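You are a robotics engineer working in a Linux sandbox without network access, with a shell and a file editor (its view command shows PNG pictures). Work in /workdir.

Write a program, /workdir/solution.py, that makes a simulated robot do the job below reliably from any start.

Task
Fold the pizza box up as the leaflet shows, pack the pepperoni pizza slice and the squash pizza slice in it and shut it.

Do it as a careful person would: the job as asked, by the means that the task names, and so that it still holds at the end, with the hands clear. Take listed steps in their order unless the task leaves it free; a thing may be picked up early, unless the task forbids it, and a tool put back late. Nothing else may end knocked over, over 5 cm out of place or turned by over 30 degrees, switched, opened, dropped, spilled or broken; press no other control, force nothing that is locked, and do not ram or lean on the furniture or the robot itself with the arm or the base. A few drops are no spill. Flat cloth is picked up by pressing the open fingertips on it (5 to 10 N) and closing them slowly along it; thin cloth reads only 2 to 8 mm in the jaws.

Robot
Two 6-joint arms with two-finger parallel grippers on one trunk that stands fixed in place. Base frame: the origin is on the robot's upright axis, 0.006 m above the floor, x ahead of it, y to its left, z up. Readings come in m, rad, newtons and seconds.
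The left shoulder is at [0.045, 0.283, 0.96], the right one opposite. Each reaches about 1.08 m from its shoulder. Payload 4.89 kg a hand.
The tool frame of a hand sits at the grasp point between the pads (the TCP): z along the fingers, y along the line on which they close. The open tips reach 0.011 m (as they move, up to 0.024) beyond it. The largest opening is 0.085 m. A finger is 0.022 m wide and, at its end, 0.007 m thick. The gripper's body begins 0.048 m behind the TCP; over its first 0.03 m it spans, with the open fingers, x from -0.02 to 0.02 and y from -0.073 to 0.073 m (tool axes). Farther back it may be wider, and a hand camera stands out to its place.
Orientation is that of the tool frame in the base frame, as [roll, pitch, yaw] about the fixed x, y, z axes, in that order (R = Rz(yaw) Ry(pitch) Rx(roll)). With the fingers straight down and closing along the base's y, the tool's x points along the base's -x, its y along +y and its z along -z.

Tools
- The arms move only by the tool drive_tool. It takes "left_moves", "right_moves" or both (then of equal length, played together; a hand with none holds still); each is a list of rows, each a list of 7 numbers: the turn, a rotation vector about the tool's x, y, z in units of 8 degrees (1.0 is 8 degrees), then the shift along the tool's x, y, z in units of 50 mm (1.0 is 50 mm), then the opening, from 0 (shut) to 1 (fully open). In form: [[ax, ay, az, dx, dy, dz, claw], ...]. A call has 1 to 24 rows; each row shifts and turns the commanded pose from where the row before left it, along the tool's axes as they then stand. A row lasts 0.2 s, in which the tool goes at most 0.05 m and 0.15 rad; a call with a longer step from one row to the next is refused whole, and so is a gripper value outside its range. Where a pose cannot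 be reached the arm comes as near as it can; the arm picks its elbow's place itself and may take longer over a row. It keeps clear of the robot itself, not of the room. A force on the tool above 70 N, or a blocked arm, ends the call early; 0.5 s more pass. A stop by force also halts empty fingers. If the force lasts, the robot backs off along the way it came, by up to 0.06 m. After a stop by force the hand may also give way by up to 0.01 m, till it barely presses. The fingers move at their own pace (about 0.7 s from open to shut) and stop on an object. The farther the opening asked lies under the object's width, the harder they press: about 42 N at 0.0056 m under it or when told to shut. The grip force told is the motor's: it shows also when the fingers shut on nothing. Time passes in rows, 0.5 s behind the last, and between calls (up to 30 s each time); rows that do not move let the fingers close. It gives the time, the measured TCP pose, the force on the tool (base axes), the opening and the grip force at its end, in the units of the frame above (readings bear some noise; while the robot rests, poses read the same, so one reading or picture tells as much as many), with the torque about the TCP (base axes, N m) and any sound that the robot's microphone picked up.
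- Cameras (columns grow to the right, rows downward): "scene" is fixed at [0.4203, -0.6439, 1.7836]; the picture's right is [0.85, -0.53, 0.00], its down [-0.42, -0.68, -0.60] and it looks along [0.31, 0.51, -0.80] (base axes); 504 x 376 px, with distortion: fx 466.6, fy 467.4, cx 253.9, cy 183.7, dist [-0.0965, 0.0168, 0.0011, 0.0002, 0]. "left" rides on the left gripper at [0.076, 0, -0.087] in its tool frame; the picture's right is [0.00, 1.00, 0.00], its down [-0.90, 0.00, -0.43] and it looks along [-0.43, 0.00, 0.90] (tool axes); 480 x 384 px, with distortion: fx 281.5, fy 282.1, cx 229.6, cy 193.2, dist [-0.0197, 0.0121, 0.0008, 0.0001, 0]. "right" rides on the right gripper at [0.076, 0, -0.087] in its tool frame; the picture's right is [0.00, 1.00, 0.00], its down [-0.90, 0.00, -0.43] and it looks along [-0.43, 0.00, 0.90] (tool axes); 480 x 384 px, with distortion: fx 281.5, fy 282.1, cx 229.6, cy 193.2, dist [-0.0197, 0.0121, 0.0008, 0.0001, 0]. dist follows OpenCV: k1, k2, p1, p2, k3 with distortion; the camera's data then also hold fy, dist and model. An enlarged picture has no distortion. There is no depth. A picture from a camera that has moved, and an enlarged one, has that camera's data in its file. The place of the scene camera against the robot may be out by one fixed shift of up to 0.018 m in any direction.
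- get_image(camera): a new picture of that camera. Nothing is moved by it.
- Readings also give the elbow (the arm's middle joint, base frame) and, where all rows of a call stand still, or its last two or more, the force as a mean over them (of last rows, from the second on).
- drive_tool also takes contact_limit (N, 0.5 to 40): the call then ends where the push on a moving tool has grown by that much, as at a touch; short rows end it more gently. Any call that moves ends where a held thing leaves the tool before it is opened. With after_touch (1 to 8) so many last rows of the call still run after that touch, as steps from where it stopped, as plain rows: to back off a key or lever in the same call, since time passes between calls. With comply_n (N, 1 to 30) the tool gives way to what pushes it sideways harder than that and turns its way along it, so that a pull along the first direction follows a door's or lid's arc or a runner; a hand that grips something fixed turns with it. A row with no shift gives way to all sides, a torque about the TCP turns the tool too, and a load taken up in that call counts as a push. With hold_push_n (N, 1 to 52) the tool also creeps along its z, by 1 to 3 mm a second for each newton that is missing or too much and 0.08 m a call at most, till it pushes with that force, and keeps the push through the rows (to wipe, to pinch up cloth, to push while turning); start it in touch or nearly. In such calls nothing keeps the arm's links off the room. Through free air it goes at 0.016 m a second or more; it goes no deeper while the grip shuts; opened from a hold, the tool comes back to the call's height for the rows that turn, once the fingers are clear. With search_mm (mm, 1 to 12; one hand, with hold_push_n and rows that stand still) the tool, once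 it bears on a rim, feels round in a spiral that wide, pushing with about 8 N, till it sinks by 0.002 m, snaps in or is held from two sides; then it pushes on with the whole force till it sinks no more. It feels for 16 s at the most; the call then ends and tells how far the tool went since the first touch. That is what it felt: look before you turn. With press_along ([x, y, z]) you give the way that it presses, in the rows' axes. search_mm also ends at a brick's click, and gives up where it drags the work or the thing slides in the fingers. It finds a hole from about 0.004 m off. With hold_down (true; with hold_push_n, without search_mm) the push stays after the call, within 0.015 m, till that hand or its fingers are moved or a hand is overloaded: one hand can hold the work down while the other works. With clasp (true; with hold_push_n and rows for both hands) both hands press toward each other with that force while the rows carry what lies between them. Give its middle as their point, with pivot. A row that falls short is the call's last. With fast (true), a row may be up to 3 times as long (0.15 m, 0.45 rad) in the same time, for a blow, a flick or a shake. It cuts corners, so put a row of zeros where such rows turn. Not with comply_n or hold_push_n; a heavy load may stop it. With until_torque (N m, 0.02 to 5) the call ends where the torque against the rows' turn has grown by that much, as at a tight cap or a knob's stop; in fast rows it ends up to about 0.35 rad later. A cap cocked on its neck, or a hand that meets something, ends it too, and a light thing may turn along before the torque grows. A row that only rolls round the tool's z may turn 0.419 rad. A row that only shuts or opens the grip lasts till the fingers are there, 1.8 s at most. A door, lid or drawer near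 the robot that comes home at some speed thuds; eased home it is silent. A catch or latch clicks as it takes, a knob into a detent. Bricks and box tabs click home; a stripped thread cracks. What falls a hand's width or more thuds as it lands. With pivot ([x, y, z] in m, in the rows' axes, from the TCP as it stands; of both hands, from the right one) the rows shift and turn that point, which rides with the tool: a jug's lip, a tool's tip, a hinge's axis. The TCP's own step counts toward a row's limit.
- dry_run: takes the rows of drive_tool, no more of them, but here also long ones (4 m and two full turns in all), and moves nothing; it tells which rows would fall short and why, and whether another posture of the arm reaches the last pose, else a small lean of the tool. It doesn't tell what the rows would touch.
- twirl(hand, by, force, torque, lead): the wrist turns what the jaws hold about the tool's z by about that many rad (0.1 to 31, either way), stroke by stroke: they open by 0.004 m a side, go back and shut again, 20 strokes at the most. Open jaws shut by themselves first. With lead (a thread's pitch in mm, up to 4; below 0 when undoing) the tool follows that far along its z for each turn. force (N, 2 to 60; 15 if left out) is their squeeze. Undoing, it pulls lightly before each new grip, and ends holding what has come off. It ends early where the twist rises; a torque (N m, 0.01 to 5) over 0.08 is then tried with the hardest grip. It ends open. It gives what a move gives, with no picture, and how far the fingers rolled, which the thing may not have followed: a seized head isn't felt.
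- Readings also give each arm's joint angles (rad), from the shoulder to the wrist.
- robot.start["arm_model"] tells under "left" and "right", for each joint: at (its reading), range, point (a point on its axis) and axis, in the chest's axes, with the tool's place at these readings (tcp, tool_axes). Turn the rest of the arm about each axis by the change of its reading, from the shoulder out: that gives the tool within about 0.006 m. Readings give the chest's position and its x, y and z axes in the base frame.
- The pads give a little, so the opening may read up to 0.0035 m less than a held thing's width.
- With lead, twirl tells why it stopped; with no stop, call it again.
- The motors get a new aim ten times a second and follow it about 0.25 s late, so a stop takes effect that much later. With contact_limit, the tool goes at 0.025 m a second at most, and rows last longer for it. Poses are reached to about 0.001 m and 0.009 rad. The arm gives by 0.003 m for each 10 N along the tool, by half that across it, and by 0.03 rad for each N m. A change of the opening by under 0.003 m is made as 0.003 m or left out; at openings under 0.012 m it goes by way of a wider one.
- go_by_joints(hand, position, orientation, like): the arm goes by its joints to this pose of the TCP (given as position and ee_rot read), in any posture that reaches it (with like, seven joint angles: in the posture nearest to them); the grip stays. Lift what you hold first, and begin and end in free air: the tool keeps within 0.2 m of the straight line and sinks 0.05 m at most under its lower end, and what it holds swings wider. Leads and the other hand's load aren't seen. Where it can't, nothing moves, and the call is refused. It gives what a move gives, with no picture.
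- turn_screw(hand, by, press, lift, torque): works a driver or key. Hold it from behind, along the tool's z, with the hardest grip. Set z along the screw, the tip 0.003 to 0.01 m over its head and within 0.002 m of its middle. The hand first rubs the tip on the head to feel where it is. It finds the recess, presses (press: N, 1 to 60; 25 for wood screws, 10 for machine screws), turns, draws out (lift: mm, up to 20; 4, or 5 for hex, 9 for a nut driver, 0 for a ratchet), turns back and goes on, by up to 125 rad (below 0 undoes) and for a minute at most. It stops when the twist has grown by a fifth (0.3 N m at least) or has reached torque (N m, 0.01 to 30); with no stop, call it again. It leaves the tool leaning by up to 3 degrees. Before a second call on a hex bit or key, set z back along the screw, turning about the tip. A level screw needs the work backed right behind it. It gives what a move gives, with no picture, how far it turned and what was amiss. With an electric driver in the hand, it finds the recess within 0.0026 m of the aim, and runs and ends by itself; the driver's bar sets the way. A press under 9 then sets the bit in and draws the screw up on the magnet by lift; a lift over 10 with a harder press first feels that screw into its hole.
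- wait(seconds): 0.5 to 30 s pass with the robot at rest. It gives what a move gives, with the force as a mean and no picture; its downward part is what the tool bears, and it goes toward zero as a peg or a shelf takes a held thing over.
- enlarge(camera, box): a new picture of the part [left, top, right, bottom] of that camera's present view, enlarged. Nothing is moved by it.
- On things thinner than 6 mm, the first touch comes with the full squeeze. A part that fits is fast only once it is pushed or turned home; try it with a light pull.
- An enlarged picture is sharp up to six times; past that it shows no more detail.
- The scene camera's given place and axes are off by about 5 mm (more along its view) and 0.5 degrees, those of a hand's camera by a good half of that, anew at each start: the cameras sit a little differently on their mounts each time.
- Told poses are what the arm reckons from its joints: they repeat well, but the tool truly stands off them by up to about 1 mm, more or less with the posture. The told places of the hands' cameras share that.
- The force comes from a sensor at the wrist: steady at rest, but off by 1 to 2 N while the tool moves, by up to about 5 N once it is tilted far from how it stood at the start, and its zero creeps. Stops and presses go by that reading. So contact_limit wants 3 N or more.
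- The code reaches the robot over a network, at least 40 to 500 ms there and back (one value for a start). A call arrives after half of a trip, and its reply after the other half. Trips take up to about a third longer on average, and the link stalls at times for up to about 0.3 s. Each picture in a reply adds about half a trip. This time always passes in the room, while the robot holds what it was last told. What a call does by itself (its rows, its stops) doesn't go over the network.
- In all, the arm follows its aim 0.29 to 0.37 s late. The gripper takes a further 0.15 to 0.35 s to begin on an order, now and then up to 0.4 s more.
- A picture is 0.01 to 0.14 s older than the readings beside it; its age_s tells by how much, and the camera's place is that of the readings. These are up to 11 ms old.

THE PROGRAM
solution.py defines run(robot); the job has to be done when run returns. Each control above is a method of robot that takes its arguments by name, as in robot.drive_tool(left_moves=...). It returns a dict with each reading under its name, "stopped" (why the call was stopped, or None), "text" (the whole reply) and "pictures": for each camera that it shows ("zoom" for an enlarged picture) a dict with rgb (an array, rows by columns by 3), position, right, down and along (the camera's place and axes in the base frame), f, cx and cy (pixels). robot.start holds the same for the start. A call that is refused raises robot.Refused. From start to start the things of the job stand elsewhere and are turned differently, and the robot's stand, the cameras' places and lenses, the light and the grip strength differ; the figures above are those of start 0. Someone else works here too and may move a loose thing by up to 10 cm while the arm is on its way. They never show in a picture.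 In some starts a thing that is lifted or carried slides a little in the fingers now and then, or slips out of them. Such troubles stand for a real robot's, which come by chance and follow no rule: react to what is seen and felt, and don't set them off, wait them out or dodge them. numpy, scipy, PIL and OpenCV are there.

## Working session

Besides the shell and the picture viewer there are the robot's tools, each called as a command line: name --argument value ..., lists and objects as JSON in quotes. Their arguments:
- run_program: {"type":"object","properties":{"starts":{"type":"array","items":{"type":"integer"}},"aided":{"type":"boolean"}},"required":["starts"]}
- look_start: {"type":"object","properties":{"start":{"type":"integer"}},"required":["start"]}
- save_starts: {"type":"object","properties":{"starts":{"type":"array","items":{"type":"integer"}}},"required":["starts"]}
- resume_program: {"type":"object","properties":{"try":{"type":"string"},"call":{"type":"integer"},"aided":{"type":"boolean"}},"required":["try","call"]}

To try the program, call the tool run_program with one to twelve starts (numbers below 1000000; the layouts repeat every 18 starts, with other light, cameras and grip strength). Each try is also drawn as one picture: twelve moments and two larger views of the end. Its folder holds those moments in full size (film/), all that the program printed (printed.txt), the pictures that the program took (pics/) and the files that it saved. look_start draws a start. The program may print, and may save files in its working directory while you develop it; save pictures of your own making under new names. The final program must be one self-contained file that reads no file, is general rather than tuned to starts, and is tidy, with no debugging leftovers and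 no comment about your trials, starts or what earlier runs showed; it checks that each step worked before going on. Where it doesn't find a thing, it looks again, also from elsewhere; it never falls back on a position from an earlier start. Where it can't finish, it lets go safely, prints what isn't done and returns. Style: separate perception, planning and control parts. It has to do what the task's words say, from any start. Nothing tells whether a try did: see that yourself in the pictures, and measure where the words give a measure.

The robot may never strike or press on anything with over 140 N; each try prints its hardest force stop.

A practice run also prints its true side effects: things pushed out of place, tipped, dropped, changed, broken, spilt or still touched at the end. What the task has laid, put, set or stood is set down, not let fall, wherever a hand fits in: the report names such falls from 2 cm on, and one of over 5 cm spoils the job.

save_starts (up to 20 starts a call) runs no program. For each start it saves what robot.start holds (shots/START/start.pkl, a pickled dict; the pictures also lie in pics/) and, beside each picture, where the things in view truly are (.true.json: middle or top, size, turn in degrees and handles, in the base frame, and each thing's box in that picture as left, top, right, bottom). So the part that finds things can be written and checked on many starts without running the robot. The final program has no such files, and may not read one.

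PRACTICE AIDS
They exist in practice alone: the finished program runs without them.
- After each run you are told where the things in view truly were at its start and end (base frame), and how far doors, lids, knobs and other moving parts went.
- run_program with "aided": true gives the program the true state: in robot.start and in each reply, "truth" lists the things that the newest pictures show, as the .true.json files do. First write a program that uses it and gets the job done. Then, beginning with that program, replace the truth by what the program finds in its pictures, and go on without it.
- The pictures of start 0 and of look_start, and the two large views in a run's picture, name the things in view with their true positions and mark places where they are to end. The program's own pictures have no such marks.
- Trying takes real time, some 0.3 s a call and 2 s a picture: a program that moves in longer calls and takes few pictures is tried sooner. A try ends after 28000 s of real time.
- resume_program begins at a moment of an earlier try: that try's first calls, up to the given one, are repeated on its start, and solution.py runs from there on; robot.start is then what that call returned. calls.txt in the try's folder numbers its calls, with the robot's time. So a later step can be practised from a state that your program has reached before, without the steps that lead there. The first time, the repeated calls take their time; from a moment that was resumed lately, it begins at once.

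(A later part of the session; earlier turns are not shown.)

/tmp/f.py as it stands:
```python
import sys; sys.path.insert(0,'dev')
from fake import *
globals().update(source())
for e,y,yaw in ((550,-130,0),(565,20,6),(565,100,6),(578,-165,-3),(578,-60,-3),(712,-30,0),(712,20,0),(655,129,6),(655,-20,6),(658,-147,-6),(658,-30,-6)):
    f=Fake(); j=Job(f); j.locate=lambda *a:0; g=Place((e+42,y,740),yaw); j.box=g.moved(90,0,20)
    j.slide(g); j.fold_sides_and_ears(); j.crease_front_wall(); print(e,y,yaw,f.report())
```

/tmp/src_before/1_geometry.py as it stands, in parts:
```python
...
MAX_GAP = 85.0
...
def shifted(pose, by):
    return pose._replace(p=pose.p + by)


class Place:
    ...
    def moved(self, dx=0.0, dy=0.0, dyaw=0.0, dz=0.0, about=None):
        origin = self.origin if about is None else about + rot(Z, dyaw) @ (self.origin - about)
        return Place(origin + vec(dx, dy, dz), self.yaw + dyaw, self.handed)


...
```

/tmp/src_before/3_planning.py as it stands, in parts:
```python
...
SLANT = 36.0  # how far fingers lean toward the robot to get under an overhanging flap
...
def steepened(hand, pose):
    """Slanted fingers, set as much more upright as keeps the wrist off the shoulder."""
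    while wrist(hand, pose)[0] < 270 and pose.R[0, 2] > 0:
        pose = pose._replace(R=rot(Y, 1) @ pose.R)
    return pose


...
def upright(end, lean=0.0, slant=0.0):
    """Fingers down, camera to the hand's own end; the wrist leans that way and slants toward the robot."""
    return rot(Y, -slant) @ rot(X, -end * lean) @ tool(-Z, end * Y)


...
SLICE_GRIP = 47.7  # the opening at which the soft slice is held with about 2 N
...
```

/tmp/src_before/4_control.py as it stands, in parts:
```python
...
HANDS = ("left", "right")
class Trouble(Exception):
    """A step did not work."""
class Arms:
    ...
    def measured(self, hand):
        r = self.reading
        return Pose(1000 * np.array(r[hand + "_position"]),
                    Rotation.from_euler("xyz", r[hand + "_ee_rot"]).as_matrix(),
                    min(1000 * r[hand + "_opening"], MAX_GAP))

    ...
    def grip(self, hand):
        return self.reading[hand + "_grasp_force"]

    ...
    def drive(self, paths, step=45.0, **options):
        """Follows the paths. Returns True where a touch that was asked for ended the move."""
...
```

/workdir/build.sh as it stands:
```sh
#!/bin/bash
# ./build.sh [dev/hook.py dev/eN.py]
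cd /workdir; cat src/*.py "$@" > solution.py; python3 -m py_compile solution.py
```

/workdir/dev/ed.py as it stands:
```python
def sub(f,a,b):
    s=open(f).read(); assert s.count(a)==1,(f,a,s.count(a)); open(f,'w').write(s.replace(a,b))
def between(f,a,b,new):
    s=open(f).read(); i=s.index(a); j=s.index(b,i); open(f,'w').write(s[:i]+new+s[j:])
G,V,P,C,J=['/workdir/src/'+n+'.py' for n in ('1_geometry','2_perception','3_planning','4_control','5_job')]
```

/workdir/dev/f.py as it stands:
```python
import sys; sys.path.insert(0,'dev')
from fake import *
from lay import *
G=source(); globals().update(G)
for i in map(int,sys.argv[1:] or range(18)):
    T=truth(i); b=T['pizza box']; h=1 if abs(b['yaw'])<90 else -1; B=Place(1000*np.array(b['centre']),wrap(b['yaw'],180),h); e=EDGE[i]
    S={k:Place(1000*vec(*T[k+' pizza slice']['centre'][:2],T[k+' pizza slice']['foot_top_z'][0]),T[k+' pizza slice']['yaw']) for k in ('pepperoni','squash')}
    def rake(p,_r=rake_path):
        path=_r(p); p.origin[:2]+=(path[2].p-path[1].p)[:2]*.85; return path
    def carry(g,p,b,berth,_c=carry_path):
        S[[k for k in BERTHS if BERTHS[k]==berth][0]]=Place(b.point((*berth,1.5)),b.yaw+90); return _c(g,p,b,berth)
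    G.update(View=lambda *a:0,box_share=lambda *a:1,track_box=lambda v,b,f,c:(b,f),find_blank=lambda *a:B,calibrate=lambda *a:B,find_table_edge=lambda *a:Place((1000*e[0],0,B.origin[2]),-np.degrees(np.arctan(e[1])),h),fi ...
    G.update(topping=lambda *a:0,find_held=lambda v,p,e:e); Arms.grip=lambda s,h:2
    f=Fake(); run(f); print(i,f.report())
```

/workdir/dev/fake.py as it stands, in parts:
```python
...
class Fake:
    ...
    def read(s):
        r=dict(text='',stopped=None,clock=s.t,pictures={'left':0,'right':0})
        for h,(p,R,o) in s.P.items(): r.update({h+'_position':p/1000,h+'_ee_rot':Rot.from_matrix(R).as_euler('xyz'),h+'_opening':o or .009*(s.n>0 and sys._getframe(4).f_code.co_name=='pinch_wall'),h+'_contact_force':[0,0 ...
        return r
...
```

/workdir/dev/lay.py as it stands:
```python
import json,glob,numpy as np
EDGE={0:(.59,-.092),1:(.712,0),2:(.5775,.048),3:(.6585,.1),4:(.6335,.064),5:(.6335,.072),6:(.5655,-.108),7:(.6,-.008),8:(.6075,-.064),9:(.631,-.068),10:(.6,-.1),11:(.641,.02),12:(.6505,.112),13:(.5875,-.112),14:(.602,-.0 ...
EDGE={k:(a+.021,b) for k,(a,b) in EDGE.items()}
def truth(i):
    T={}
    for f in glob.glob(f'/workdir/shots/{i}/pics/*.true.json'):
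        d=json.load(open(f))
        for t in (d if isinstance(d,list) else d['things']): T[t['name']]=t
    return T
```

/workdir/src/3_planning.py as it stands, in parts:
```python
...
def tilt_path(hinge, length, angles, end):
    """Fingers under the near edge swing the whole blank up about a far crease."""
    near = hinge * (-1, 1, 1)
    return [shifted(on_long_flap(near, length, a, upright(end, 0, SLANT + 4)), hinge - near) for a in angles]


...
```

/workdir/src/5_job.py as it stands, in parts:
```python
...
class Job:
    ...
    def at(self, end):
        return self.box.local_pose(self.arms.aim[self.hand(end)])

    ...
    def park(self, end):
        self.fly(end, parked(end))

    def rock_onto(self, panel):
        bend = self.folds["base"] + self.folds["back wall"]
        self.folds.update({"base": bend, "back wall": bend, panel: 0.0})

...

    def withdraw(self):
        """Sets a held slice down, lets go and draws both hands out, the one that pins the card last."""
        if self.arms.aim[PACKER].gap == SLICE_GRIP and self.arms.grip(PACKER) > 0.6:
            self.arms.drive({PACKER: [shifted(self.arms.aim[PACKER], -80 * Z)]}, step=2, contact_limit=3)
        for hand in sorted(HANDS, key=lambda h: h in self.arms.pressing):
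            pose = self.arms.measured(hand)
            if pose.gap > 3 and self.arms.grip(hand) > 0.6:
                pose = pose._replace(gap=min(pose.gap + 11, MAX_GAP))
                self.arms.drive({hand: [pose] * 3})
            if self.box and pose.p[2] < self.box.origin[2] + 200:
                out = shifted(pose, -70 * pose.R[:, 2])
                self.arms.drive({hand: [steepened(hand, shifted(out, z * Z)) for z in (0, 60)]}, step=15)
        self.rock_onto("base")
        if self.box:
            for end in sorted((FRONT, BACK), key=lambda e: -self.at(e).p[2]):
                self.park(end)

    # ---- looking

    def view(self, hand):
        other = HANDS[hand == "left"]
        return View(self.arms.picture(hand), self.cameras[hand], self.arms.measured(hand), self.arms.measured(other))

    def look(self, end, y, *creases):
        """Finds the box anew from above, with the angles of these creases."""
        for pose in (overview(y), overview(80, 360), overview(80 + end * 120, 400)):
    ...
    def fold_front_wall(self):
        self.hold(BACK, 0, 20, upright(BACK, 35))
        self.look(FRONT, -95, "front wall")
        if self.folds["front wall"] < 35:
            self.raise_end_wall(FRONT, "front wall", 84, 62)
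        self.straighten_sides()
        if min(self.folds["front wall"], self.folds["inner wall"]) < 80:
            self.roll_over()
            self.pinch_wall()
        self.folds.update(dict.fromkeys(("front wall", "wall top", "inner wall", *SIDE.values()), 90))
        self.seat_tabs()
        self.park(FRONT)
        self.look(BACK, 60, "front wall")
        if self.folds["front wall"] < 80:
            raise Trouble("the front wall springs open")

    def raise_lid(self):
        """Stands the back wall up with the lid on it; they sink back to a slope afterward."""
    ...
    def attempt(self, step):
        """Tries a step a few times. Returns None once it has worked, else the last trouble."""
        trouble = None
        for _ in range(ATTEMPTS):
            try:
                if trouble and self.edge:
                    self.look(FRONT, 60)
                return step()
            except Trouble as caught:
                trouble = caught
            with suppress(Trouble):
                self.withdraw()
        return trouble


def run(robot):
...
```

```bash
cd /workdir && python3 - <<'E'
exec(open('dev/ed.py').read())
sub(P,"upright(end, 0, SLANT + 4)), hinge - near)","upright(end, 12, SLANT + 4)), hinge - near)")
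sub('dev/f.py',"    f=Fake(); run(f)","    import os; dy=float(os.environ.get('DYAW',0)); G['work_place']=lambda b,e,_w=work_place:_w(b,e).moved(float(os.environ.get('DX',0)),0,dy)\n    f=Fake(); run(f)")
E
for d in 0 -6 6; do echo "dyaw $d"; DYAW=$d python3 dev/f.py | awk 'NF>2' | cut -c1-330; done
```

```text
dyaw 0
1 599s fold_side/fold_long_flap:reach=2.8
dyaw -6
1 599s fold_side/fold_long_flap:reach=-13 release_lid:reach=3.8 fold_flap/hold:reach=9
3 603s fold_side/fold_long_flap:reach=9.1
16 618s release_lid:reach=3.8 fold_flap/hold:reach=8.8
dyaw 6
1 597s start_far_flap/hold:reach=9 fold_long_flap/hold:reach=9 straighten_sides:reach=-2.7 roll_over:reach=-2.7 packed/look:reach=9.3
16 619s straighten_sides:reach=4.7 roll_over:reach=4.7
```

```bash
cd /workdir && python3 - <<'E'
exec(open('dev/ed.py').read())
between(J,'    def withdraw(self):','    # ---- looking','''    def draw_out(self, hand):
        """Sets a held slice down, lets go and draws the hand out."""
        if self.arms.aim[hand].gap == SLICE_GRIP and self.arms.grip(hand) > 0.6:
            self.arms.drive({hand: [shifted(self.arms.aim[hand], -80 * Z)]}, step=2, contact_limit=3)
        pose = self.arms.measured(hand)
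        if pose.gap > 3 and self.arms.grip(hand) > 0.6:
            pose = pose._replace(gap=min(pose.gap + 11, MAX_GAP))
            self.arms.drive({hand: [pose] * 3})
        if self.box and pose.p[2] < self.box.origin[2] + 200:
            out = shifted(pose, -70 * pose.R[:, 2])
            self.arms.drive({hand: [steepened(hand, shifted(out, z * Z)) for z in (0, 60)]}, step=15)

    def withdraw(self):
        """Takes both hands clear as far as they will go, the one that pins the card last."""
        for hand in sorted(HANDS, key=lambda h: h in self.arms.pressing):
            with suppress(Trouble):
                self.draw_out(hand)
        self.rock_onto("base")
        if self.box:
            for end in sorted((FRONT, BACK), key=lambda e: -self.at(e).p[2]):
                with suppress(Trouble):
                    self.park(end)

''')
sub(J,'''            with suppress(Trouble):
                self.withdraw()
''','''            self.withdraw()
''')
sub(J,'''            raise Trouble("the front wall springs open")
''','''            raise Trouble("the front wall springs open")
        self.folds["front wall"] = 90
''')
E
./build.sh dev/hook.py; python3 dev/f.py 0 17
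```

```text
0 598s 
17 614s 
```

run_program --starts '[37,36,44,45,46,47,48,49,50]' --aided true

```text
start 37: the program ran to its end; ended at 702 s after 286 calls; force stops 1, the hardest at 70 N; side effects: none; picture: runs/051_start37/film.png
truly, at the start (base frame, m): pizza box middle [0.854, -0.034, 0.751], turned 30.0 degrees; pepperoni pizza slice middle [0.896, -0.441, 0.769], turned -7.0 degrees; pizza box inside top [0.853, -0.033, 0.753], turned 30.0 degrees; squash pizza slice middle [0.915, -0.342, 0.769], turned -14.0 degrees; pizza box left lid wing middle [0.651, 0.114, 0.751], turned to 0.0 degrees (shut 90.0, open 0.0); pizza box left back ear middle [0.7, 0.01, 0.751], turned to 0.0 degrees (shut 90.0, open 0.0); pizza box lid middle [0.74, 0.161, 0.751], turned to -0.0 degrees (shut 90.0, open 0.0); pizza box lid flap middle [0.687, 0.253, 0.751], turned to 0.0 degrees (shut 90.0, open 0.0); pizza box back wall middle [0.796, 0.066, 0.751], turned to -0.0 degrees (shut 90.0, open 0.0); pizza box left side middle [0.758, -0.09, 0.751], turned to 0.0 degrees (shut 90.0, open 0.0); pizza box right lid wing middle [0.826, 0.215, 0.751], turned to 0.0 degrees (shut 90.0, open 0.0); pizza box right back ear middle [0.891, 0.121, 0.751], turned to 0.0 degrees (shut 90.0, open 0.0)
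truly, at the end (base frame, m): pizza box middle [0.802, -0.011, 0.751], turned -6.0 degrees; pizza box inside top [0.802, -0.01, 0.753], turned -6.0 degrees; pizza box lid middle [0.803, -0.004, 0.8], turned to 92.3 degrees (shut 90.0, open 0.0); pizza box wall top middle [0.792, -0.099, 0.799], turned to 91.4 degrees (shut 90.0, open 0.0); pizza box left lid wing middle [0.723, 0.001, 0.781], turned to 95.4 degrees (shut 90.0, open 0.0); pizza box lid flap middle [0.793, -0.091, 0.78], turned to 87.3 degrees (shut 90.0, open 0.0); pizza box left side middle [0.717, -0.002, 0.775], turned to 91.6 degrees (shut 90.0, open 0.0); pizza box inner wall middle [0.793, -0.096, 0.775], turned to 87.7 degrees (shut 90.0, open 0.0); pizza box front wall middle [0.792, -0.103, 0.775], turned to 89.4 degrees (shut 90.0, open 0.0); pizza box right lid wing middle [0.882, -0.016, 0.781], turned to 95.6 degrees (shut 90.0, open 0.0); pizza box back wall middle [0.812, 0.081, 0.775], turned to 87.4 degrees (shut 90.0, open 0.0); pizza box right side middle [0.887, -0.021, 0.775], turned to 91.5 degrees (shut 90.0, open 0.0); pizza box left back ear middle [0.753, 0.082, 0.774], turned to 91.1 degrees (shut 90.0, open 0.0)
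truly, parts that move: pizza box left lid wing turns from 90 (shut) to 0 (open) degrees: 0 at the start, 0 to 162.5 on the way, 95.4 at the end; pizza box left back ear turns from 90 (shut) to 0 (open) degrees: 0 at the start, -73 to 160.1 on the way, 91.1 at the end; pizza box lid turns from 90 (shut) to 0 (open) degrees: -0 at the start, -8.4 to 93 on the way, 92.3 at the end; pizza box lid flap turns from 90 (shut) to 0 (open) degrees: 0 at the start, 0 to 134.1 on the way, 87.3 at the end; pizza box back wall turns from 90 (shut) to 0 (open) degrees: -0 at the start, -0 to 90.7 on the way, 87.4 at the end; pizza box left side turns from 90 (shut) to 0 (open) degrees: 0 at the start, 0 to 159.1 on the way, 91.6 at the end; pizza box right lid wing turns from 90 (shut) to 0 (open) degrees: 0 at the start, 0 to 163.1 on the way, 95.6 at the end; pizza box right back ear turns from 90 (shut) to 0 (open) degrees: 0 at the start, -72.1 to 163.8 on the way, 91.5 at the end
The box is folded, packed and shut.

start 36: the program ran to its end; ended at 663 s after 279 calls; force stops 0; side effects: none; picture: runs/051_start36/film.png
truly, at the start (base frame, m): pizza box middle [0.807, 0.09, 0.738], turned 10.0 degrees; pepperoni pizza slice middle [0.863, -0.338, 0.756], turned 22.0 degrees; pizza box inside top [0.807, 0.092, 0.74], turned 10.0 degrees; squash pizza slice middle [0.831, -0.243, 0.756], turned 15.0 degrees; pizza box left lid wing middle [0.668, 0.299, 0.738], turned to 0.0 degrees (shut 90.0, open 0.0); pizza box left back ear middle [0.679, 0.184, 0.738], turned to 0.0 degrees (shut 90.0, open 0.0); pizza box lid middle [0.768, 0.313, 0.738], turned to 0.0 degrees (shut 90.0, open 0.0); pizza box back wall middle [0.787, 0.204, 0.738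], turned to -0.0 degrees (shut 90.0, open 0.0); pizza box lid flap middle [0.75, 0.417, 0.738], turned to 0.0 degrees (shut 90.0, open 0.0); pizza box left side middle [0.698, 0.071, 0.738], turned to 0.0 degrees (shut 90.0, open 0.0); serving board middle [0.847, -0.29, 0.742], turned 18.0 degrees; pizza box left front ear middle [0.719, -0.045, 0.738], turned to -0.0 degrees (shut 90.0, open 0.0); pizza box right lid wing middle [0.867, 0.334, 0.738], turned to 0.0 degrees (shut 90.0, open 0.0); pizza box right back ear middle [0.896, 0.223, 0.738], turned to 0.0 degrees (shut 90.0, open 0.0); pizza box inner wall middle [0.837, -0.077, 0.738], turned to 0.0 degrees (shut 90.0, open 0.0)
truly, at the end (base frame, m): pizza box middle [0.673, 0.072, 0.738], turned 2.0 degrees; pizza box inside top [0.673, 0.074, 0.74], turned 2.0 degrees; pizza box lid middle [0.672, 0.079, 0.786], turned to 92.5 degrees (shut 90.0, open 0.0); pizza box wall top middle [0.676, -0.016, 0.786], turned to 90.9 degrees (shut 90.0, open 0.0); pizza box left lid wing middle [0.592, 0.073, 0.768], turned to 93.4 degrees (shut 90.0, open 0.0); pizza box lid flap middle [0.675, -0.008, 0.767], turned to 87.1 degrees (shut 90.0, open 0.0); pizza box right lid wing middle [0.753, 0.079, 0.768], turned to 95.3 degrees (shut 90.0, open 0.0); pizza box left side middle [0.587, 0.069, 0.762], turned to 91.6 degrees (shut 90.0, open 0.0); pizza box inner wall middle [0.676, -0.012, 0.762], turned to 88.2 degrees (shut 90.0, open 0.0); pizza box right side middle [0.759, 0.075, 0.762], turned to 91.5 degrees (shut 90.0, open 0.0); pizza box front wall middle [0.676, -0.02, 0.762], turned to 89.4 degrees (shut 90.0, open 0.0); pizza box back wall middle [0.67, 0.165, 0.762], turned to 87.4 degrees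 (shut 90.0, open 0.0); pizza box left back ear middle [0.611, 0.158, 0.761], turned to 89.7 degrees (shut 90.0, open 0.0)
truly, parts that move: pizza box left lid wing turns from 90 (shut) to 0 (open) degrees: 0 at the start, 0 to 160.2 on the way, 93.4 at the end; pizza box left back ear turns from 90 (shut) to 0 (open) degrees: 0 at the start, -70.4 to 158.2 on the way, 89.7 at the end; pizza box lid turns from 90 (shut) to 0 (open) degrees: 0 at the start, -8.2 to 92.8 on the way, 92.5 at the end; pizza box back wall turns from 90 (shut) to 0 (open) degrees: -0 at the start, -0 to 90.6 on the way, 87.4 at the end; pizza box lid flap turns from 90 (shut) to 0 (open) degrees: 0 at the start, 0 to 133.8 on the way, 87.1 at the end; pizza box left side turns from 90 (shut) to 0 (open) degrees: 0 at the start, 0 to 158.3 on the way, 91.6 at the end; pizza box left front ear turns from 90 (shut) to 0 (open) degrees: -0 at the start, -70.4 to 147.7 on the way, 89.6 at the end; pizza box right lid wing turns from 90 (shut) to 0 (open) degrees: 0 at the start, 0 to 162.5 on the way, 95.3 at the end
The box is folded, packed and shut.

start 44: the program ran to its end; ended at 717 s after 275 calls; force stops 0; side effects: none; picture: runs/051_start44/film.png
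truly, at the start (base frame, m): pizza box middle [0.808, -0.02, 0.748], turned -6.0 degrees; pepperoni pizza slice middle [0.927, -0.413, 0.766], turned 24.0 degrees; pizza box inside top [0.808, -0.018, 0.75], turned -6.0 degrees; squash pizza slice middle [0.893, -0.319, 0.766], turned 17.0 degrees; pizza box left back ear middle [0.711, 0.107, 0.748], turned to 0.0 degrees (shut 90.0, open 0.0); pizza box left lid wing middle [0.734, 0.219, 0.748], turned to 0.0 degrees (shut 90.0, open 0.0); pizza box left side middle [0.698, -0.008, 0.748], turned to 0.0 degrees (shut 90.0, open 0.0); pizza box back wall middle [0.821, 0.095, 0.748], turned to -0.0 degrees (shut 90.0, open 0.0); pizza box lid middle [0.834, 0.205, 0.748], turned to 0.0 degrees (shut 90.0, open 0.0); pizza box lid flap middle [0.846, 0.31, 0.748], turned to 0.0 degrees (shut 90.0, open 0.0); pizza box left front ear middle [0.685, -0.124, 0.748], turned to -0.0 degrees (shut 90.0, open 0.0); pizza box right lid wing middle [0.934, 0.197, 0.748], turned to 0.0 degrees (shut 90.0, open 0.0); pizza box right back ear middle [0.931, 0.082, 0.748], turned to 0.0 degrees (shut 90.0, open 0.0); pizza box front wall middle [0.795, -0.135, 0.748], turned to -0.0 degrees (shut 90.0, open 0.0); pizza box right side middle [0.918, -0.032, 0.748], turned to 0.0 degrees (shut 90.0, open 0.0); pizza box wall top middle [0.792, -0.162, 0.748], turned to -0.0 degrees (shut 90.0, open 0.0)
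truly, at the end (base frame, m): pizza box middle [0.71, -0.036, 0.748], turned -3.0 degrees; pizza box inside top [0.71, -0.034, 0.75], turned -3.0 degrees; pizza box lid middle [0.71, -0.029, 0.796], turned to 92.3 degrees (shut 90.0, open 0.0); pizza box wall top middle [0.706, -0.125, 0.796], turned to 93.9 degrees (shut 90.0, open 0.0); pizza box left lid wing middle [0.63, -0.028, 0.778], turned to 95.9 degrees (shut 90.0, open 0.0); pizza box lid flap middle [0.706, -0.116, 0.777], turned to 87.2 degrees (shut 90.0, open 0.0); pizza box right lid wing middle [0.79, -0.036, 0.778], turned to 95.5 degrees (shut 90.0, open 0.0); pizza box left side middle [0.624, -0.032, 0.772], turned to 91.6 degrees (shut 90.0, open 0.0); pizza box inner wall middle [0.706, -0.121, 0.772], turned to 85.3 degrees (shut 90.0, open 0.0); pizza box right side middle [0.796, -0.04, 0.772], turned to 91.5 degrees (shut 90.0, open 0.0); pizza box front wall middle [0.705, -0.128, 0.772], turned to 89.4 degrees (shut 90.0, open 0.0); pizza box back wall middle [0.714, 0.056, 0.772], turned to 87.4 degrees (shut 90.0, open 0.0); pizza box left back ear middle [0.655, 0.054, 0.771], turned to 90.9 degrees (shut 90.0, open 0.0)
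truly, parts that move: pizza box left back ear turns from 90 (shut) to 0 (open) degrees: 0 at the start, -69.3 to 160.9 on the way, 90.9 at the end; pizza box left lid wing turns from 90 (shut) to 0 (open) degrees: 0 at the start, 0 to 162.5 on the way, 95.9 at the end; pizza box left side turns from 90 (shut) to 0 (open) degrees: 0 at the start, 0 to 158 on the way, 91.6 at the end; pizza box back wall turns from 90 (shut) to 0 (open) degrees: -0 at the start, -0 to 90.7 on the way, 87.4 at the end; pizza box lid turns from 90 (shut) to 0 (open) degrees: 0 at the start, -7.6 to 93 on the way, 92.3 at the end; pizza box lid flap turns from 90 (shut) to 0 (open) degrees: 0 at the start, 0 to 132 on the way, 87.2 at the end; pizza box left front ear turns from 90 (shut) to 0 (open) degrees: -0 at the start, -69.3 to 145.9 on the way, 89.6 at the end; pizza box right lid wing turns from 90 (shut) to 0 (open) degrees: 0 at the start, 0 to 162.4 on the way, 95.5 at the end
The box is folded, packed and shut.

start 45: the program ran to its end; ended at 779 s after 298 calls; force stops 0; side effects: none; picture: runs/051_start45/film.png
truly, at the start (base frame, m): pizza box middle [0.777, -0.021, 0.743], turned -3.0 degrees; pepperoni pizza slice middle [0.956, -0.339, 0.762], turned 164.0 degrees; pizza box inside top [0.777, -0.019, 0.745], turned -3.0 degrees; squash pizza slice middle [0.923, -0.433, 0.762], turned 157.0 degrees; pizza box left back ear middle [0.672, 0.1, 0.743], turned to 0.0 degrees (shut 90.0, open 0.0); pizza box left side middle [0.666, -0.015, 0.743], turned to 0.0 degrees (shut 90.0, open 0.0); pizza box left lid wing middle [0.688, 0.213, 0.743], turned to 0.0 degrees (shut 90.0, open 0.0); pizza box back wall middle [0.783, 0.095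, 0.743], turned to -0.0 degrees (shut 90.0, open 0.0); pizza box left front ear middle [0.661, -0.133, 0.743], turned to -0.0 degrees (shut 90.0, open 0.0); pizza box lid middle [0.788, 0.205, 0.743], turned to 0.0 degrees (shut 90.0, open 0.0); pizza box inner wall middle [0.769, -0.191, 0.743], turned to 0.0 degrees (shut 90.0, open 0.0); serving board middle [0.939, -0.386, 0.747], turned 160.0 degrees; pizza box front wall middle [0.771, -0.136, 0.743], turned to -0.0 degrees (shut 90.0, open 0.0); pizza box lid flap middle [0.793, 0.311, 0.743], turned to 0.0 degrees (shut 90.0, open 0.0); pizza box wall top middle [0.77, -0.164, 0.743], turned to -0.0 degrees (shut 90.0, open 0.0); pizza box right back ear middle [0.893, 0.089, 0.743], turned to 0.0 degrees (shut 90.0, open 0.0)
truly, at the end (base frame, m): pizza box middle [0.731, -0.035, 0.743], turned -2.0 degrees; pizza box inside top [0.731, -0.033, 0.745], turned -2.0 degrees; pizza box lid middle [0.732, -0.028, 0.791], turned to 92.7 degrees (shut 90.0, open 0.0); pizza box wall top middle [0.729, -0.124, 0.791], turned to 92.5 degrees (shut 90.0, open 0.0); pizza box left lid wing middle [0.651, -0.029, 0.773], turned to 95.4 degrees (shut 90.0, open 0.0); pizza box right lid wing middle [0.811, -0.034, 0.773], turned to 96.6 degrees (shut 90.0, open 0.0); pizza box lid flap middle [0.729, -0.115, 0.771], turned to 87.0 degrees (shut 90.0, open 0.0); pizza box left side middle [0.646, -0.033, 0.768], turned to 91.6 degrees (shut 90.0, open 0.0); pizza box inner wall middle [0.729, -0.12, 0.767], turned to 86.7 degrees (shut 90.0, open 0.0); pizza box right side middle [0.817, -0.038, 0.768], turned to 91.5 degrees (shut 90.0, open 0.0); pizza box front wall middle [0.729, -0.127, 0.768], turned to 89.4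 degrees (shut 90.0, open 0.0); pizza box back wall middle [0.734, 0.057, 0.768], turned to 87.5 degrees (shut 90.0, open 0.0); pizza box left back ear middle [0.675, 0.054, 0.767], turned to 91.1 degrees (shut 90.0, open 0.0)
truly, parts that move: pizza box left back ear turns from 90 (shut) to 0 (open) degrees: 0 at the start, -69.3 to 161.8 on the way, 91.1 at the end; pizza box left side turns from 90 (shut) to 0 (open) degrees: 0 at the start, 0 to 158 on the way, 91.6 at the end; pizza box left lid wing turns from 90 (shut) to 0 (open) degrees: 0 at the start, 0 to 161.9 on the way, 95.4 at the end; pizza box back wall turns from 90 (shut) to 0 (open) degrees: -0 at the start, -0 to 90.6 on the way, 87.5 at the end; pizza box left front ear turns from 90 (shut) to 0 (open) degrees: -0 at the start, -69.4 to 149.7 on the way, 89.6 at the end; pizza box lid turns from 90 (shut) to 0 (open) degrees: 0 at the start, -8.2 to 93 on the way, 92.7 at the end; pizza box inner wall turns from 90 (shut) to 0 (open) degrees: 0 at the start, -4 to 108.4 on the way, 86.7 at the end; pizza box front wall turns from 90 (shut) to 0 (open) degrees: -0 at the start, -0 to 90.6 on the way, 89.4 at the end
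The box is folded, packed and shut.

start 46: the program ran to its end; ended at 665 s after 271 calls; force stops 0; side effects: none; picture: runs/051_start46/film.png
truly, at the start (base frame, m): pizza box middle [0.81, 0.094, 0.733], turned 1.0 degrees; pepperoni pizza slice middle [0.902, -0.273, 0.751], turned 112.0 degrees; pizza box inside top [0.81, 0.095, 0.734], turned 1.0 degrees; squash pizza slice middle [0.807, -0.305, 0.751], turned 105.0 degrees; pizza box left back ear middle [0.697, 0.206, 0.733], turned to 0.0 degrees (shut 90.0, open 0.0); pizza box left side middle [0.699, 0.091, 0.733], turned to 0.0 degrees (shut 90.0, open 0.0); pizza box left lid wing middle [0.704, 0.321, 0.733], turned to 0.0 degrees (shut 90.0, open 0.0); serving board middle [0.854, -0.289, 0.736], turned 108.0 degrees; pizza box left front ear middle [0.702, -0.026, 0.733], turned to -0.0 degrees (shut 90.0, open 0.0); pizza box back wall middle [0.807, 0.209, 0.733], turned to -0.0 degrees (shut 90.0, open 0.0); pizza box lid middle [0.805, 0.32, 0.733], turned to 0.0 degrees (shut 90.0, open 0.0); pizza box front wall middle [0.813, -0.022, 0.733], turned to -0.0 degrees (shut 90.0, open 0.0); pizza box lid flap middle [0.803, 0.426, 0.733], turned to 0.0 degrees (shut 90.0, open 0.0); pizza box inner wall middle [0.814, -0.077, 0.733], turned to 0.0 degrees (shut 90.0, open 0.0)
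truly, at the end (base frame, m): pizza box middle [0.697, 0.072, 0.733], turned 0.0 degrees; pizza box inside top [0.697, 0.074, 0.734], turned 0.0 degrees; pizza box lid middle [0.697, 0.079, 0.781], turned to 92.4 degrees (shut 90.0, open 0.0); pizza box wall top middle [0.697, -0.016, 0.781], turned to 92.0 degrees (shut 90.0, open 0.0); pizza box left lid wing middle [0.616, 0.076, 0.763], turned to 93.5 degrees (shut 90.0, open 0.0); pizza box lid flap middle [0.697, -0.008, 0.762], turned to 87.2 degrees (shut 90.0, open 0.0); pizza box right lid wing middle [0.777, 0.076, 0.763], turned to 93.8 degrees (shut 90.0, open 0.0); pizza box left side middle [0.611, 0.072, 0.757], turned to 91.6 degrees (shut 90.0, open 0.0); pizza box inner wall middle [0.697, -0.013, 0.757], turned to 87.1 degrees (shut 90.0, open 0.0); pizza box front wall middle [0.697, -0.02, 0.757], turned to 89.4 degrees (shut 90.0, open 0.0); pizza box right side middle [0.782, 0.072, 0.757], turned to 91.4 degrees (shut 90.0, open 0.0); pizza box back wall middle [0.696, 0.165, 0.757], turned to 87.4 degrees (shut 90.0, open 0.0); pizza box left back ear middle [0.638, 0.16, 0.756], turned to 89.5 degrees (shut 90.0, open 0.0)
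truly, parts that move: pizza box left back ear turns from 90 (shut) to 0 (open) degrees: 0 at the start, -69.2 to 157.2 on the way, 89.5 at the end; pizza box left side turns from 90 (shut) to 0 (open) degrees: 0 at the start, 0 to 158 on the way, 91.6 at the end; pizza box left lid wing turns from 90 (shut) to 0 (open) degrees: 0 at the start, 0 to 160.6 on the way, 93.5 at the end; pizza box left front ear turns from 90 (shut) to 0 (open) degrees: -0 at the start, -69.3 to 146 on the way, 89.6 at the end; pizza box back wall turns from 90 (shut) to 0 (open) degrees: -0 at the start, -0 to 90.5 on the way, 87.4 at the end; pizza box lid turns from 90 (shut) to 0 (open) degrees: 0 at the start, -7.4 to 93 on the way, 92.4 at the end; pizza box front wall turns from 90 (shut) to 0 (open) degrees: -0 at the start, -0 to 90.6 on the way, 89.4 at the end; pizza box lid flap turns from 90 (shut) to 0 (open) degrees: 0 at the start, 0 to 130.5 on the way, 87.2 at the end
The box is folded, packed and shut.

start 47: the program ran to its end; ended at 651 s after 274 calls; force stops 0; side effects: none; picture: runs/051_start47/film.png
truly, at the start (base frame, m): pizza box middle [0.82, -0.015, 0.749], turned 21.0 degrees; pepperoni pizza slice middle [0.89, -0.448, 0.768], turned -21.0 degrees; pizza box inside top [0.82, -0.013, 0.751], turned 21.0 degrees; squash pizza slice middle [0.933, -0.357, 0.768], turned -28.0 degrees; pizza box left lid wing middle [0.644, 0.163, 0.749], turned to 0.0 degrees (shut 90.0, open 0.0); pizza box lid middle [0.74, 0.196, 0.749], turned to 0.0 degrees (shut 90.0, open 0.0); pizza box lid flap middle [0.702, 0.295, 0.749], turned to 0.0 degrees (shut 90.0, open 0.0); pizza box left back ear middle [0.676, 0.053, 0.749],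 turned to 0.0 degrees (shut 90.0, open 0.0); pizza box back wall middle [0.779, 0.093, 0.749], turned to -0.0 degrees (shut 90.0, open 0.0); pizza box right lid wing middle [0.833, 0.235, 0.749], turned to 0.0 degrees (shut 90.0, open 0.0); pizza box right back ear middle [0.882, 0.132, 0.749], turned to 0.0 degrees (shut 90.0, open 0.0); pizza box left side middle [0.717, -0.054, 0.749], turned to 0.0 degrees (shut 90.0, open 0.0); pizza box left front ear middle [0.759, -0.164, 0.749], turned to -0.0 degrees (shut 90.0, open 0.0); pizza box right side middle [0.924, 0.025, 0.749], turned to 0.0 degrees (shut 90.0, open 0.0)
truly, at the end (base frame, m): pizza box middle [0.743, -0.02, 0.749], turned -6.0 degrees; pizza box inside top [0.743, -0.018, 0.751], turned -6.0 degrees; pizza box lid middle [0.744, -0.013, 0.797], turned to 92.6 degrees (shut 90.0, open 0.0); pizza box wall top middle [0.734, -0.108, 0.797], turned to 92.5 degrees (shut 90.0, open 0.0); pizza box left lid wing middle [0.664, -0.008, 0.779], turned to 96.2 degrees (shut 90.0, open 0.0); pizza box lid flap middle [0.735, -0.099, 0.778], turned to 87.0 degrees (shut 90.0, open 0.0); pizza box right lid wing middle [0.823, -0.024, 0.779], turned to 95.0 degrees (shut 90.0, open 0.0); pizza box left side middle [0.657, -0.011, 0.773], turned to 91.5 degrees (shut 90.0, open 0.0); pizza box inner wall middle [0.735, -0.104, 0.773], turned to 86.6 degrees (shut 90.0, open 0.0); pizza box right side middle [0.828, -0.028, 0.773], turned to 91.5 degrees (shut 90.0, open 0.0); pizza box front wall middle [0.734, -0.111, 0.773], turned to 89.4 degrees (shut 90.0, open 0.0); pizza box back wall middle [0.752, 0.073, 0.773], turned to 87.4 degrees (shut 90.0, open 0.0); pizza box left back ear middle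 [0.693, 0.074, 0.773], turned to 90.6 degrees (shut 90.0, open 0.0)
truly, parts that move: pizza box left lid wing turns from 90 (shut) to 0 (open) degrees: 0 at the start, 0 to 163.7 on the way, 96.2 at the end; pizza box lid turns from 90 (shut) to 0 (open) degrees: 0 at the start, -7.6 to 92.8 on the way, 92.6 at the end; pizza box lid flap turns from 90 (shut) to 0 (open) degrees: 0 at the start, 0 to 133.3 on the way, 87 at the end; pizza box left back ear turns from 90 (shut) to 0 (open) degrees: 0 at the start, -70.9 to 161.1 on the way, 90.6 at the end; pizza box back wall turns from 90 (shut) to 0 (open) degrees: -0 at the start, -0 to 90.6 on the way, 87.4 at the end; pizza box right lid wing turns from 90 (shut) to 0 (open) degrees: 0 at the start, 0 to 162.3 on the way, 95 at the end; pizza box right back ear turns from 90 (shut) to 0 (open) degrees: 0 at the start, -73.5 to 163.4 on the way, 90.9 at the end; pizza box left side turns from 90 (shut) to 0 (open) degrees: 0 at the start, 0 to 158.5 on the way, 91.5 at the end
The box is folded, packed and shut.

start 48: the program ran to its end; ended at 767 s after 282 calls; force stops 0; side effects: none; picture: runs/051_start48/film.png
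truly, at the start (base frame, m): pizza box middle [0.864, -0.084, 0.745], turned 35.0 degrees; pepperoni pizza slice middle [0.77, -0.372, 0.763], turned -124.0 degrees; pizza box inside top [0.863, -0.083, 0.746], turned 35.0 degrees; squash pizza slice middle [0.849, -0.434, 0.763], turned -131.0 degrees; pizza box lid flap middle [0.675, 0.189, 0.745], turned to 0.0 degrees (shut 90.0, open 0.0); pizza box lid middle [0.735, 0.102, 0.745], turned to -0.0 degrees (shut 90.0, open 0.0); pizza box left lid wing middle [0.651, 0.047, 0.745], turned to 0.0 degrees (shut 90.0, open 0.0); pizza box right lid wing middle [0.816, 0.162, 0.745], turned to 0.0 degrees (shut 90.0, open 0.0); serving board middle [0.809, -0.403, 0.748], turned -128.0 degrees; pizza box back wall middle [0.798, 0.011, 0.745], turned to -0.0 degrees (shut 90.0, open 0.0); pizza box left back ear middle [0.708, -0.052, 0.745], turned to 0.0 degrees (shut 90.0, open 0.0); pizza box right back ear middle [0.889, 0.073, 0.745], turned to 0.0 degrees (shut 90.0, open 0.0); pizza box left front ear middle [0.84, -0.244, 0.745], turned to -0.0 degrees (shut 90.0, open 0.0); pizza box left side middle [0.773, -0.147, 0.745], turned to 0.0 degrees (shut 90.0, open 0.0); pizza box right side middle [0.955, -0.021, 0.745], turned to 0.0 degrees (shut 90.0, open 0.0)
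truly, at the end (base frame, m): pizza box middle [0.75, -0.052, 0.745], turned -10.0 degrees; pizza box inside top [0.75, -0.05, 0.746], turned -10.0 degrees; pizza box lid middle [0.751, -0.045, 0.792], turned to 92.9 degrees (shut 90.0, open 0.0); pizza box wall top middle [0.734, -0.139, 0.792], turned to 93.9 degrees (shut 90.0, open 0.0); pizza box left lid wing middle [0.671, -0.033, 0.773], turned to 92.7 degrees (shut 90.0, open 0.0); pizza box lid flap middle [0.736, -0.131, 0.772], turned to 86.7 degrees (shut 90.0, open 0.0); pizza box right lid wing middle [0.83, -0.062, 0.773], turned to 93.2 degrees (shut 90.0, open 0.0); pizza box left side middle [0.666, -0.037, 0.769], turned to 91.6 degrees (shut 90.0, open 0.0); pizza box inner wall middle [0.735, -0.135, 0.769], turned to 85.2 degrees (shut 90.0, open 0.0); pizza box right side middle [0.834, -0.067, 0.769], turned to 91.5 degrees (shut 90.0, open 0.0); pizza box front wall middle [0.734, -0.142, 0.769], turned to 89.4 degrees (shut 90.0, open 0.0); pizza box back wall middle [0.766, 0.039, 0.769], turned to 87.4 degrees (shut 90.0, open 0.0); pizza box left back ear middle [0.708, 0.046, 0.768], turned to 89.5 degrees (shut 90.0, open 0.0)
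truly, parts that move: pizza box lid flap turns from 90 (shut) to 0 (open) degrees: 0 at the start, 0 to 131.2 on the way, 86.7 at the end; pizza box lid turns from 90 (shut) to 0 (open) degrees: -0 at the start, -1.8 to 93.2 on the way, 92.9 at the end; pizza box left lid wing turns from 90 (shut) to 0 (open) degrees: 0 at the start, 0 to 157.7 on the way, 92.7 at the end; pizza box right lid wing turns from 90 (shut) to 0 (open) degrees: 0 at the start, 0 to 158.1 on the way, 93.2 at the end; pizza box back wall turns from 90 (shut) to 0 (open) degrees: -0 at the start, -0 to 90.6 on the way, 87.4 at the end; pizza box left back ear turns from 90 (shut) to 0 (open) degrees: 0 at the start, -68 to 154.5 on the way, 89.5 at the end; pizza box right back ear turns from 90 (shut) to 0 (open) degrees: 0 at the start, -69.2 to 160 on the way, 89.5 at the end; pizza box left front ear turns from 90 (shut) to 0 (open) degrees: -0 at the start, -68 to 145.1 on the way, 89.6 at the end
The box is folded, packed and shut.

start 49: the program ran to its end; ended at 702 s after 274 calls; force stops 0; side effects: none; picture: runs/051_start49/film.png
truly, at the start (base frame, m): pizza box middle [0.807, 0.05, 0.748], turned -3.0 degrees; pepperoni pizza slice middle [0.829, -0.285, 0.766], turned -115.0 degrees; pizza box inside top [0.808, 0.052, 0.749], turned -3.0 degrees; squash pizza slice middle [0.916, -0.334, 0.766], turned -122.0 degrees; pizza box left back ear middle [0.704, 0.172, 0.748], turned to 0.0 degrees (shut 90.0, open 0.0); pizza box left lid wing middle [0.721, 0.285, 0.748], turned to 0.0 degrees (shut 90.0, open 0.0); pizza box left side middle [0.697, 0.057, 0.748], turned to 0.0 degrees (shut 90.0, open 0.0); pizza box back wall middle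 [0.814, 0.166, 0.748], turned to -0.0 degrees (shut 90.0, open 0.0); pizza box lid middle [0.821, 0.276, 0.748], turned to 0.0 degrees (shut 90.0, open 0.0); pizza box left front ear middle [0.69, -0.06, 0.748], turned to -0.0 degrees (shut 90.0, open 0.0); pizza box lid flap middle [0.827, 0.382, 0.748], turned to 0.0 degrees (shut 90.0, open 0.0); pizza box right back ear middle [0.925, 0.159, 0.748], turned to 0.0 degrees (shut 90.0, open 0.0); pizza box right lid wing middle [0.922, 0.273, 0.748], turned to 0.0 degrees (shut 90.0, open 0.0); pizza box front wall middle [0.8, -0.065, 0.748], turned to -0.0 degrees (shut 90.0, open 0.0); serving board middle [0.872, -0.309, 0.751], turned -119.0 degrees; pizza box right side middle [0.918, 0.044, 0.748], turned to 0.0 degrees (shut 90.0, open 0.0)
truly, at the end (base frame, m): pizza box middle [0.682, 0.027, 0.748], turned 1.0 degrees; pizza box inside top [0.682, 0.029, 0.749], turned 1.0 degrees; pizza box lid middle [0.682, 0.034, 0.795], turned to 93.0 degrees (shut 90.0, open 0.0); pizza box wall top middle [0.684, -0.061, 0.795], turned to 94.1 degrees (shut 90.0, open 0.0); pizza box left lid wing middle [0.601, 0.03, 0.776], turned to 92.4 degrees (shut 90.0, open 0.0); pizza box right lid wing middle [0.763, 0.033, 0.776], turned to 93.4 degrees (shut 90.0, open 0.0); pizza box lid flap middle [0.684, -0.053, 0.775], turned to 86.6 degrees (shut 90.0, open 0.0); pizza box left side middle [0.596, 0.025, 0.772], turned to 91.5 degrees (shut 90.0, open 0.0); pizza box inner wall middle [0.684, -0.057, 0.771], turned to 85.1 degrees (shut 90.0, open 0.0); pizza box right side middle [0.768, 0.029, 0.772], turned to 91.5 degrees (shut 90.0, open 0.0); pizza box back wall middle [0.68, 0.12, 0.772], turned to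 87.4 degrees (shut 90.0, open 0.0); pizza box front wall middle [0.684, -0.065, 0.772], turned to 89.4 degrees (shut 90.0, open 0.0); pizza box left back ear middle [0.621, 0.114, 0.771], turned to 89.5 degrees (shut 90.0, open 0.0); pizza box leaflet middle [1.066, 0.109, 0.879], turned -84.0 degrees
truly, parts that move: pizza box left back ear turns from 90 (shut) to 0 (open) degrees: 0 at the start, -72.2 to 158.7 on the way, 89.5 at the end; pizza box left lid wing turns from 90 (shut) to 0 (open) degrees: 0 at the start, 0 to 158.7 on the way, 92.4 at the end; pizza box left side turns from 90 (shut) to 0 (open) degrees: 0 at the start, 0 to 158.9 on the way, 91.5 at the end; pizza box back wall turns from 90 (shut) to 0 (open) degrees: -0 at the start, -0 to 90.6 on the way, 87.4 at the end; pizza box lid turns from 90 (shut) to 0 (open) degrees: 0 at the start, -9.9 to 93.2 on the way, 93 at the end; pizza box left front ear turns from 90 (shut) to 0 (open) degrees: -0 at the start, -72.3 to 148.6 on the way, 89.6 at the end; pizza box lid flap turns from 90 (shut) to 0 (open) degrees: 0 at the start, 0 to 131.9 on the way, 86.6 at the end; pizza box right back ear turns from 90 (shut) to 0 (open) degrees: 0 at the start, -70.2 to 158.4 on the way, 89.5 at the end
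The box is folded, packed and shut.

start 50: the program ran to its end; ended at 677 s after 272 calls; force stops 0; side effects: none; picture: runs/051_start50/film.png
truly, at the start (base frame, m): pizza box middle [0.754, -0.02, 0.735], turned 15.0 degrees; pepperoni pizza slice middle [0.866, -0.403, 0.753], turned 78.0 degrees; pizza box inside top [0.753, -0.019, 0.736], turned 15.0 degrees; squash pizza slice middle [0.77, -0.376, 0.753], turned 71.0 degrees; pizza box left back ear middle [0.617, 0.061, 0.735], turned to 0.0 degrees (shut 90.0, open 0.0); pizza box left side middle [0.647, -0.05, 0.735], turned to 0.0 degrees (shut 90.0, open 0.0); pizza box left lid wing middle [0.596, 0.174, 0.735], turned to 0.0 degrees (shut 90.0, open 0.0); pizza box left front ear middle [0.679, -0.163, 0.735], turned to -0.0 degrees (shut 90.0, open 0.0); pizza box back wall middle [0.723, 0.091, 0.735], turned to -0.0 degrees (shut 90.0, open 0.0); pizza box lid middle [0.693, 0.198, 0.735], turned to 0.0 degrees (shut 90.0, open 0.0); serving board middle [0.818, -0.389, 0.738], turned 74.0 degrees; pizza box inner wall middle [0.799, -0.184, 0.735], turned to 0.0 degrees (shut 90.0, open 0.0); pizza box front wall middle [0.785, -0.132, 0.735], turned to -0.0 degrees (shut 90.0, open 0.0); pizza box right back ear middle [0.83, 0.12, 0.735], turned to 0.0 degrees (shut 90.0, open 0.0); pizza box wall top middle [0.792, -0.158, 0.735], turned to -0.0 degrees (shut 90.0, open 0.0); pizza box lid flap middle [0.665, 0.3, 0.735], turned to 0.0 degrees (shut 90.0, open 0.0)
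truly, at the end (base frame, m): pizza box middle [0.688, -0.027, 0.735], turned -4.0 degrees; pizza box inside top [0.688, -0.025, 0.736], turned -4.0 degrees; pizza box lid middle [0.689, -0.02, 0.783], turned to 92.5 degrees (shut 90.0, open 0.0); pizza box wall top middle [0.681, -0.115, 0.783], turned to 93.0 degrees (shut 90.0, open 0.0); pizza box left lid wing middle [0.609, -0.017, 0.764], turned to 95.7 degrees (shut 90.0, open 0.0); pizza box lid flap middle [0.682, -0.107, 0.763], turned to 87.0 degrees (shut 90.0, open 0.0); pizza box right lid wing middle [0.769, -0.029, 0.764], turned to 95.0 degrees (shut 90.0, open 0.0); pizza box left side middle [0.603, -0.02, 0.759], turned to 91.6 degrees (shut 90.0, open 0.0); pizza box inner wall middle [0.682, -0.111, 0.759], turned to 86.2 degrees (shut 90.0, open 0.0); pizza box right side middle [0.774, -0.033, 0.759], turned to 91.5 degrees (shut 90.0, open 0.0); pizza box front wall middle [0.681, -0.118, 0.759], turned to 89.4 degrees (shut 90.0, open 0.0); pizza box back wall middle [0.695, 0.066, 0.759], turned to 87.4 degrees (shut 90.0, open 0.0); pizza box left back ear middle [0.636, 0.066, 0.758], turned to 89.5 degrees (shut 90.0, open 0.0)
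truly, parts that move: pizza box left back ear turns from 90 (shut) to 0 (open) degrees: 0 at the start, -69.8 to 159.5 on the way, 89.5 at the end; pizza box left side turns from 90 (shut) to 0 (open) degrees: 0 at the start, 0 to 158.1 on the way, 91.6 at the end; pizza box left lid wing turns from 90 (shut) to 0 (open) degrees: 0 at the start, 0 to 162.8 on the way, 95.7 at the end; pizza box left front ear turns from 90 (shut) to 0 (open) degrees: -0 at the start, -69.8 to 147 on the way, 89.6 at the end; pizza box back wall turns from 90 (shut) to 0 (open) degrees: -0 at the start, -0 to 90.6 on the way, 87.4 at the end; pizza box lid turns from 90 (shut) to 0 (open) degrees: 0 at the start, -7.8 to 93 on the way, 92.5 at the end; pizza box inner wall turns from 90 (shut) to 0 (open) degrees: 0 at the start, -3.8 to 108.9 on the way, 86.2 at the end; pizza box front wall turns from 90 (shut) to 0 (open) degrees: -0 at the start, -0 to 90.6 on the way, 89.4 at the end
The box is folded, packed and shut.
```

```bash
cd /workdir; python3 dev/sum.py 051; grep -n -B14 -A12 TROUBLE runs/051_start37/log.txt | cut -c1-260
```

```text
051_start36 3:RS93,LS93 4:RB92,LB92 5:RF84,LF85 (click, click) 6:WT91 7:BW33,LD-1,LW6 8:mv-6,1,-1 9:RW96,LW94 10:FL77,BW25 (11:left-tool) (11:left-tool) (12:left-tool) (12:left-tool) (12:left-tool) 13:BW86,LD92,FL87 err [0, 0, 0]
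051_start37 3:RS94,LS94,mv7,-1,-2 4:RB95,LB93 5:RF85,LF84 (click, click) 6:WT91 7:BW34,LD-1,LW2 8:mv-6,1,-2 9:RW96,LW96 
   [10] TROUBLE stopped in row 7 (left hand): the force on the tool passed its limit at 70 N (the readings are from af 10:FL77,BW25 (11:left-tool) 13:BW88,LD92,FL88 err [1.8, 2.8, 0.6]
051_start44 3:RS94,LS93,mv6,0,-2 4:RB95,LB94 5:RF86,LF84 (click, click) 6:WT94 7:BW33,LD-1,LW2 8:mv-7,2,-3 9:RW96,LW96 10:FL76,BW25 (11:left-tool) (11:left-tool) (12:left-tool) 13:BW87,LD93,FL87 err [0.7, 1.2, 0.4]
051_start45 3:RS94,LS93,mv7,0,-2 4:RB94,LB94 5:RF85,LF87 (click, click) 6:WT92 7:BW33,LD-1,LW6 8:mv-7,2,-1 9:RW97,LW96 10:FL77,BW26 (11:left-tool) 
   [11] TROUBLE the pepperoni slice has slipped from the fingers (11:left-tool) (12:left-tool) 13:BW88,LD92,FL87 err [2.4, 3.9, 0.3]
051_start46 3:RS94,LS93 4:RB92,LB91 5:RF84,LF84 (click, click) 6:WT92 7:BW33,LD-1,LW6 8:mv-7,2,-2 9:RW94,LW94 10:FL75,BW24 (12:left-tool) 13:BW87,LD93,FL87 err [2.7, 1.1, 0.5]
051_start47 3:RS94,LS93,mv6,0,-2 4:RB94,LB93 5:RF86,LF85 (click, click) 6:WT92 7:BW33,LD-1,LW2 9:RW95,LW96 10:FL76,BW24 13:BW87,LD92,FL87 err [0, 0, 0]
051_start48 3:RS94,LS93 4:RB93,LB90 5:RF86,LF84 (click, click) 6:WT94 7:BW32,LD-2,LW2 8:mv-6,3,-2 9:RW94,LW93 10:FL76,BW24 13:BW87,LD92,FL87 err [2.5, 2.8, 0.6]
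051_start49 3:RS93,LS94 4:RB92,LB92 5:RF85,LF86 (click, click) 6:WT90 7:BW35,LD0,LW6 8:mv-7,2,-1 9:RW94,LW93 10:FL76,BW25 (13:left-tool) (13:left-tool) 13:BW86,LD93,FL87,F46 err [1.7, 5.2, 0.3]
051_start50 3:RS93,LS93 4:RB92,LB92 5:RF86,LF85 (click, click) 6:WT93 7:BW33,LD-1,LW7 8:mv-7,2,-1 9:RW95,LW96 10:FL77,BW24 (12:left-tool) 13:BW87,LD92,FL87 err [1.2, 0.3, 0.2]
77-162 release_lid piz[730,-1,751,-5,0]
78-== 9 fold up the near wing call 162 t 423.6
79-164 hold piz[730,8,789,-5,25]
80-165 hold piz[730,10,793,-5,27] R[4,-2,17]
81-169 swing_by_rim LW153 L[-4,-1,2]
82-170 sink LW158 L[0,-1,5]
83-171 sink LW162 L[1,-2,5]
84-173 fold_long_flap LW96
85-176 release_lid piz[729,4,777,-5,16]
86-177 release_lid piz[729,0,751,-5,0]
87-== 10 fold up the lid's flap call 177 t 463.4
88-179 hold piz[730,8,789,-5,24]
89-180 hold BW25 R[5,-4,20]
90-184 swing_by_rim >>stops so far: 1, the hardest at 70 N >>stopped in row 7 (left hand): the force on the tool passed its limit at 70 N (the readings are from after the stop); the commanded pose is now the measured one
91:TROUBLE stopped in row 7 (left hand): the force on the tool passed its limit at 70 N (the readings are from after the stop); the commanded pose is now the measured one
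92-185 draw_out >>stops so far: 1, the hardest at 70 N
93-186 draw_out piz[729,2,772,-5,13] >>stops so far: 1, the hardest at 70 N
94-187 draw_out piz[729,-1,751,-5,0] >>stops so far: 1, the hardest at 70 N
95-188 fly >>stops so far: 1, the hardest at 70 N
96-189 fly >>stops so far: 1, the hardest at 70 N
97-190 fly >>stops so far: 1, the hardest at 70 N
98-192 hold piz[730,7,786,-5,23] >>stops so far: 1, the hardest at 70 N
99-193 hold piz[730,9,790,-5,25] R[5,-4,21] >>stops so far: 1, the hardest at 70 N
100-194 fly >>stops so far: 1, the hardest at 70 N
101-196 swing_by_rim >>stops so far: 1, the hardest at 70 N
102-197 swing_by_rim FL133 piz[729,7,790,-6,25] L[-1,5,2] >>stops so far: 1, the hardest at 70 N
103-198 fold_flap >>stops so far: 1, the hardest at 70 N
```

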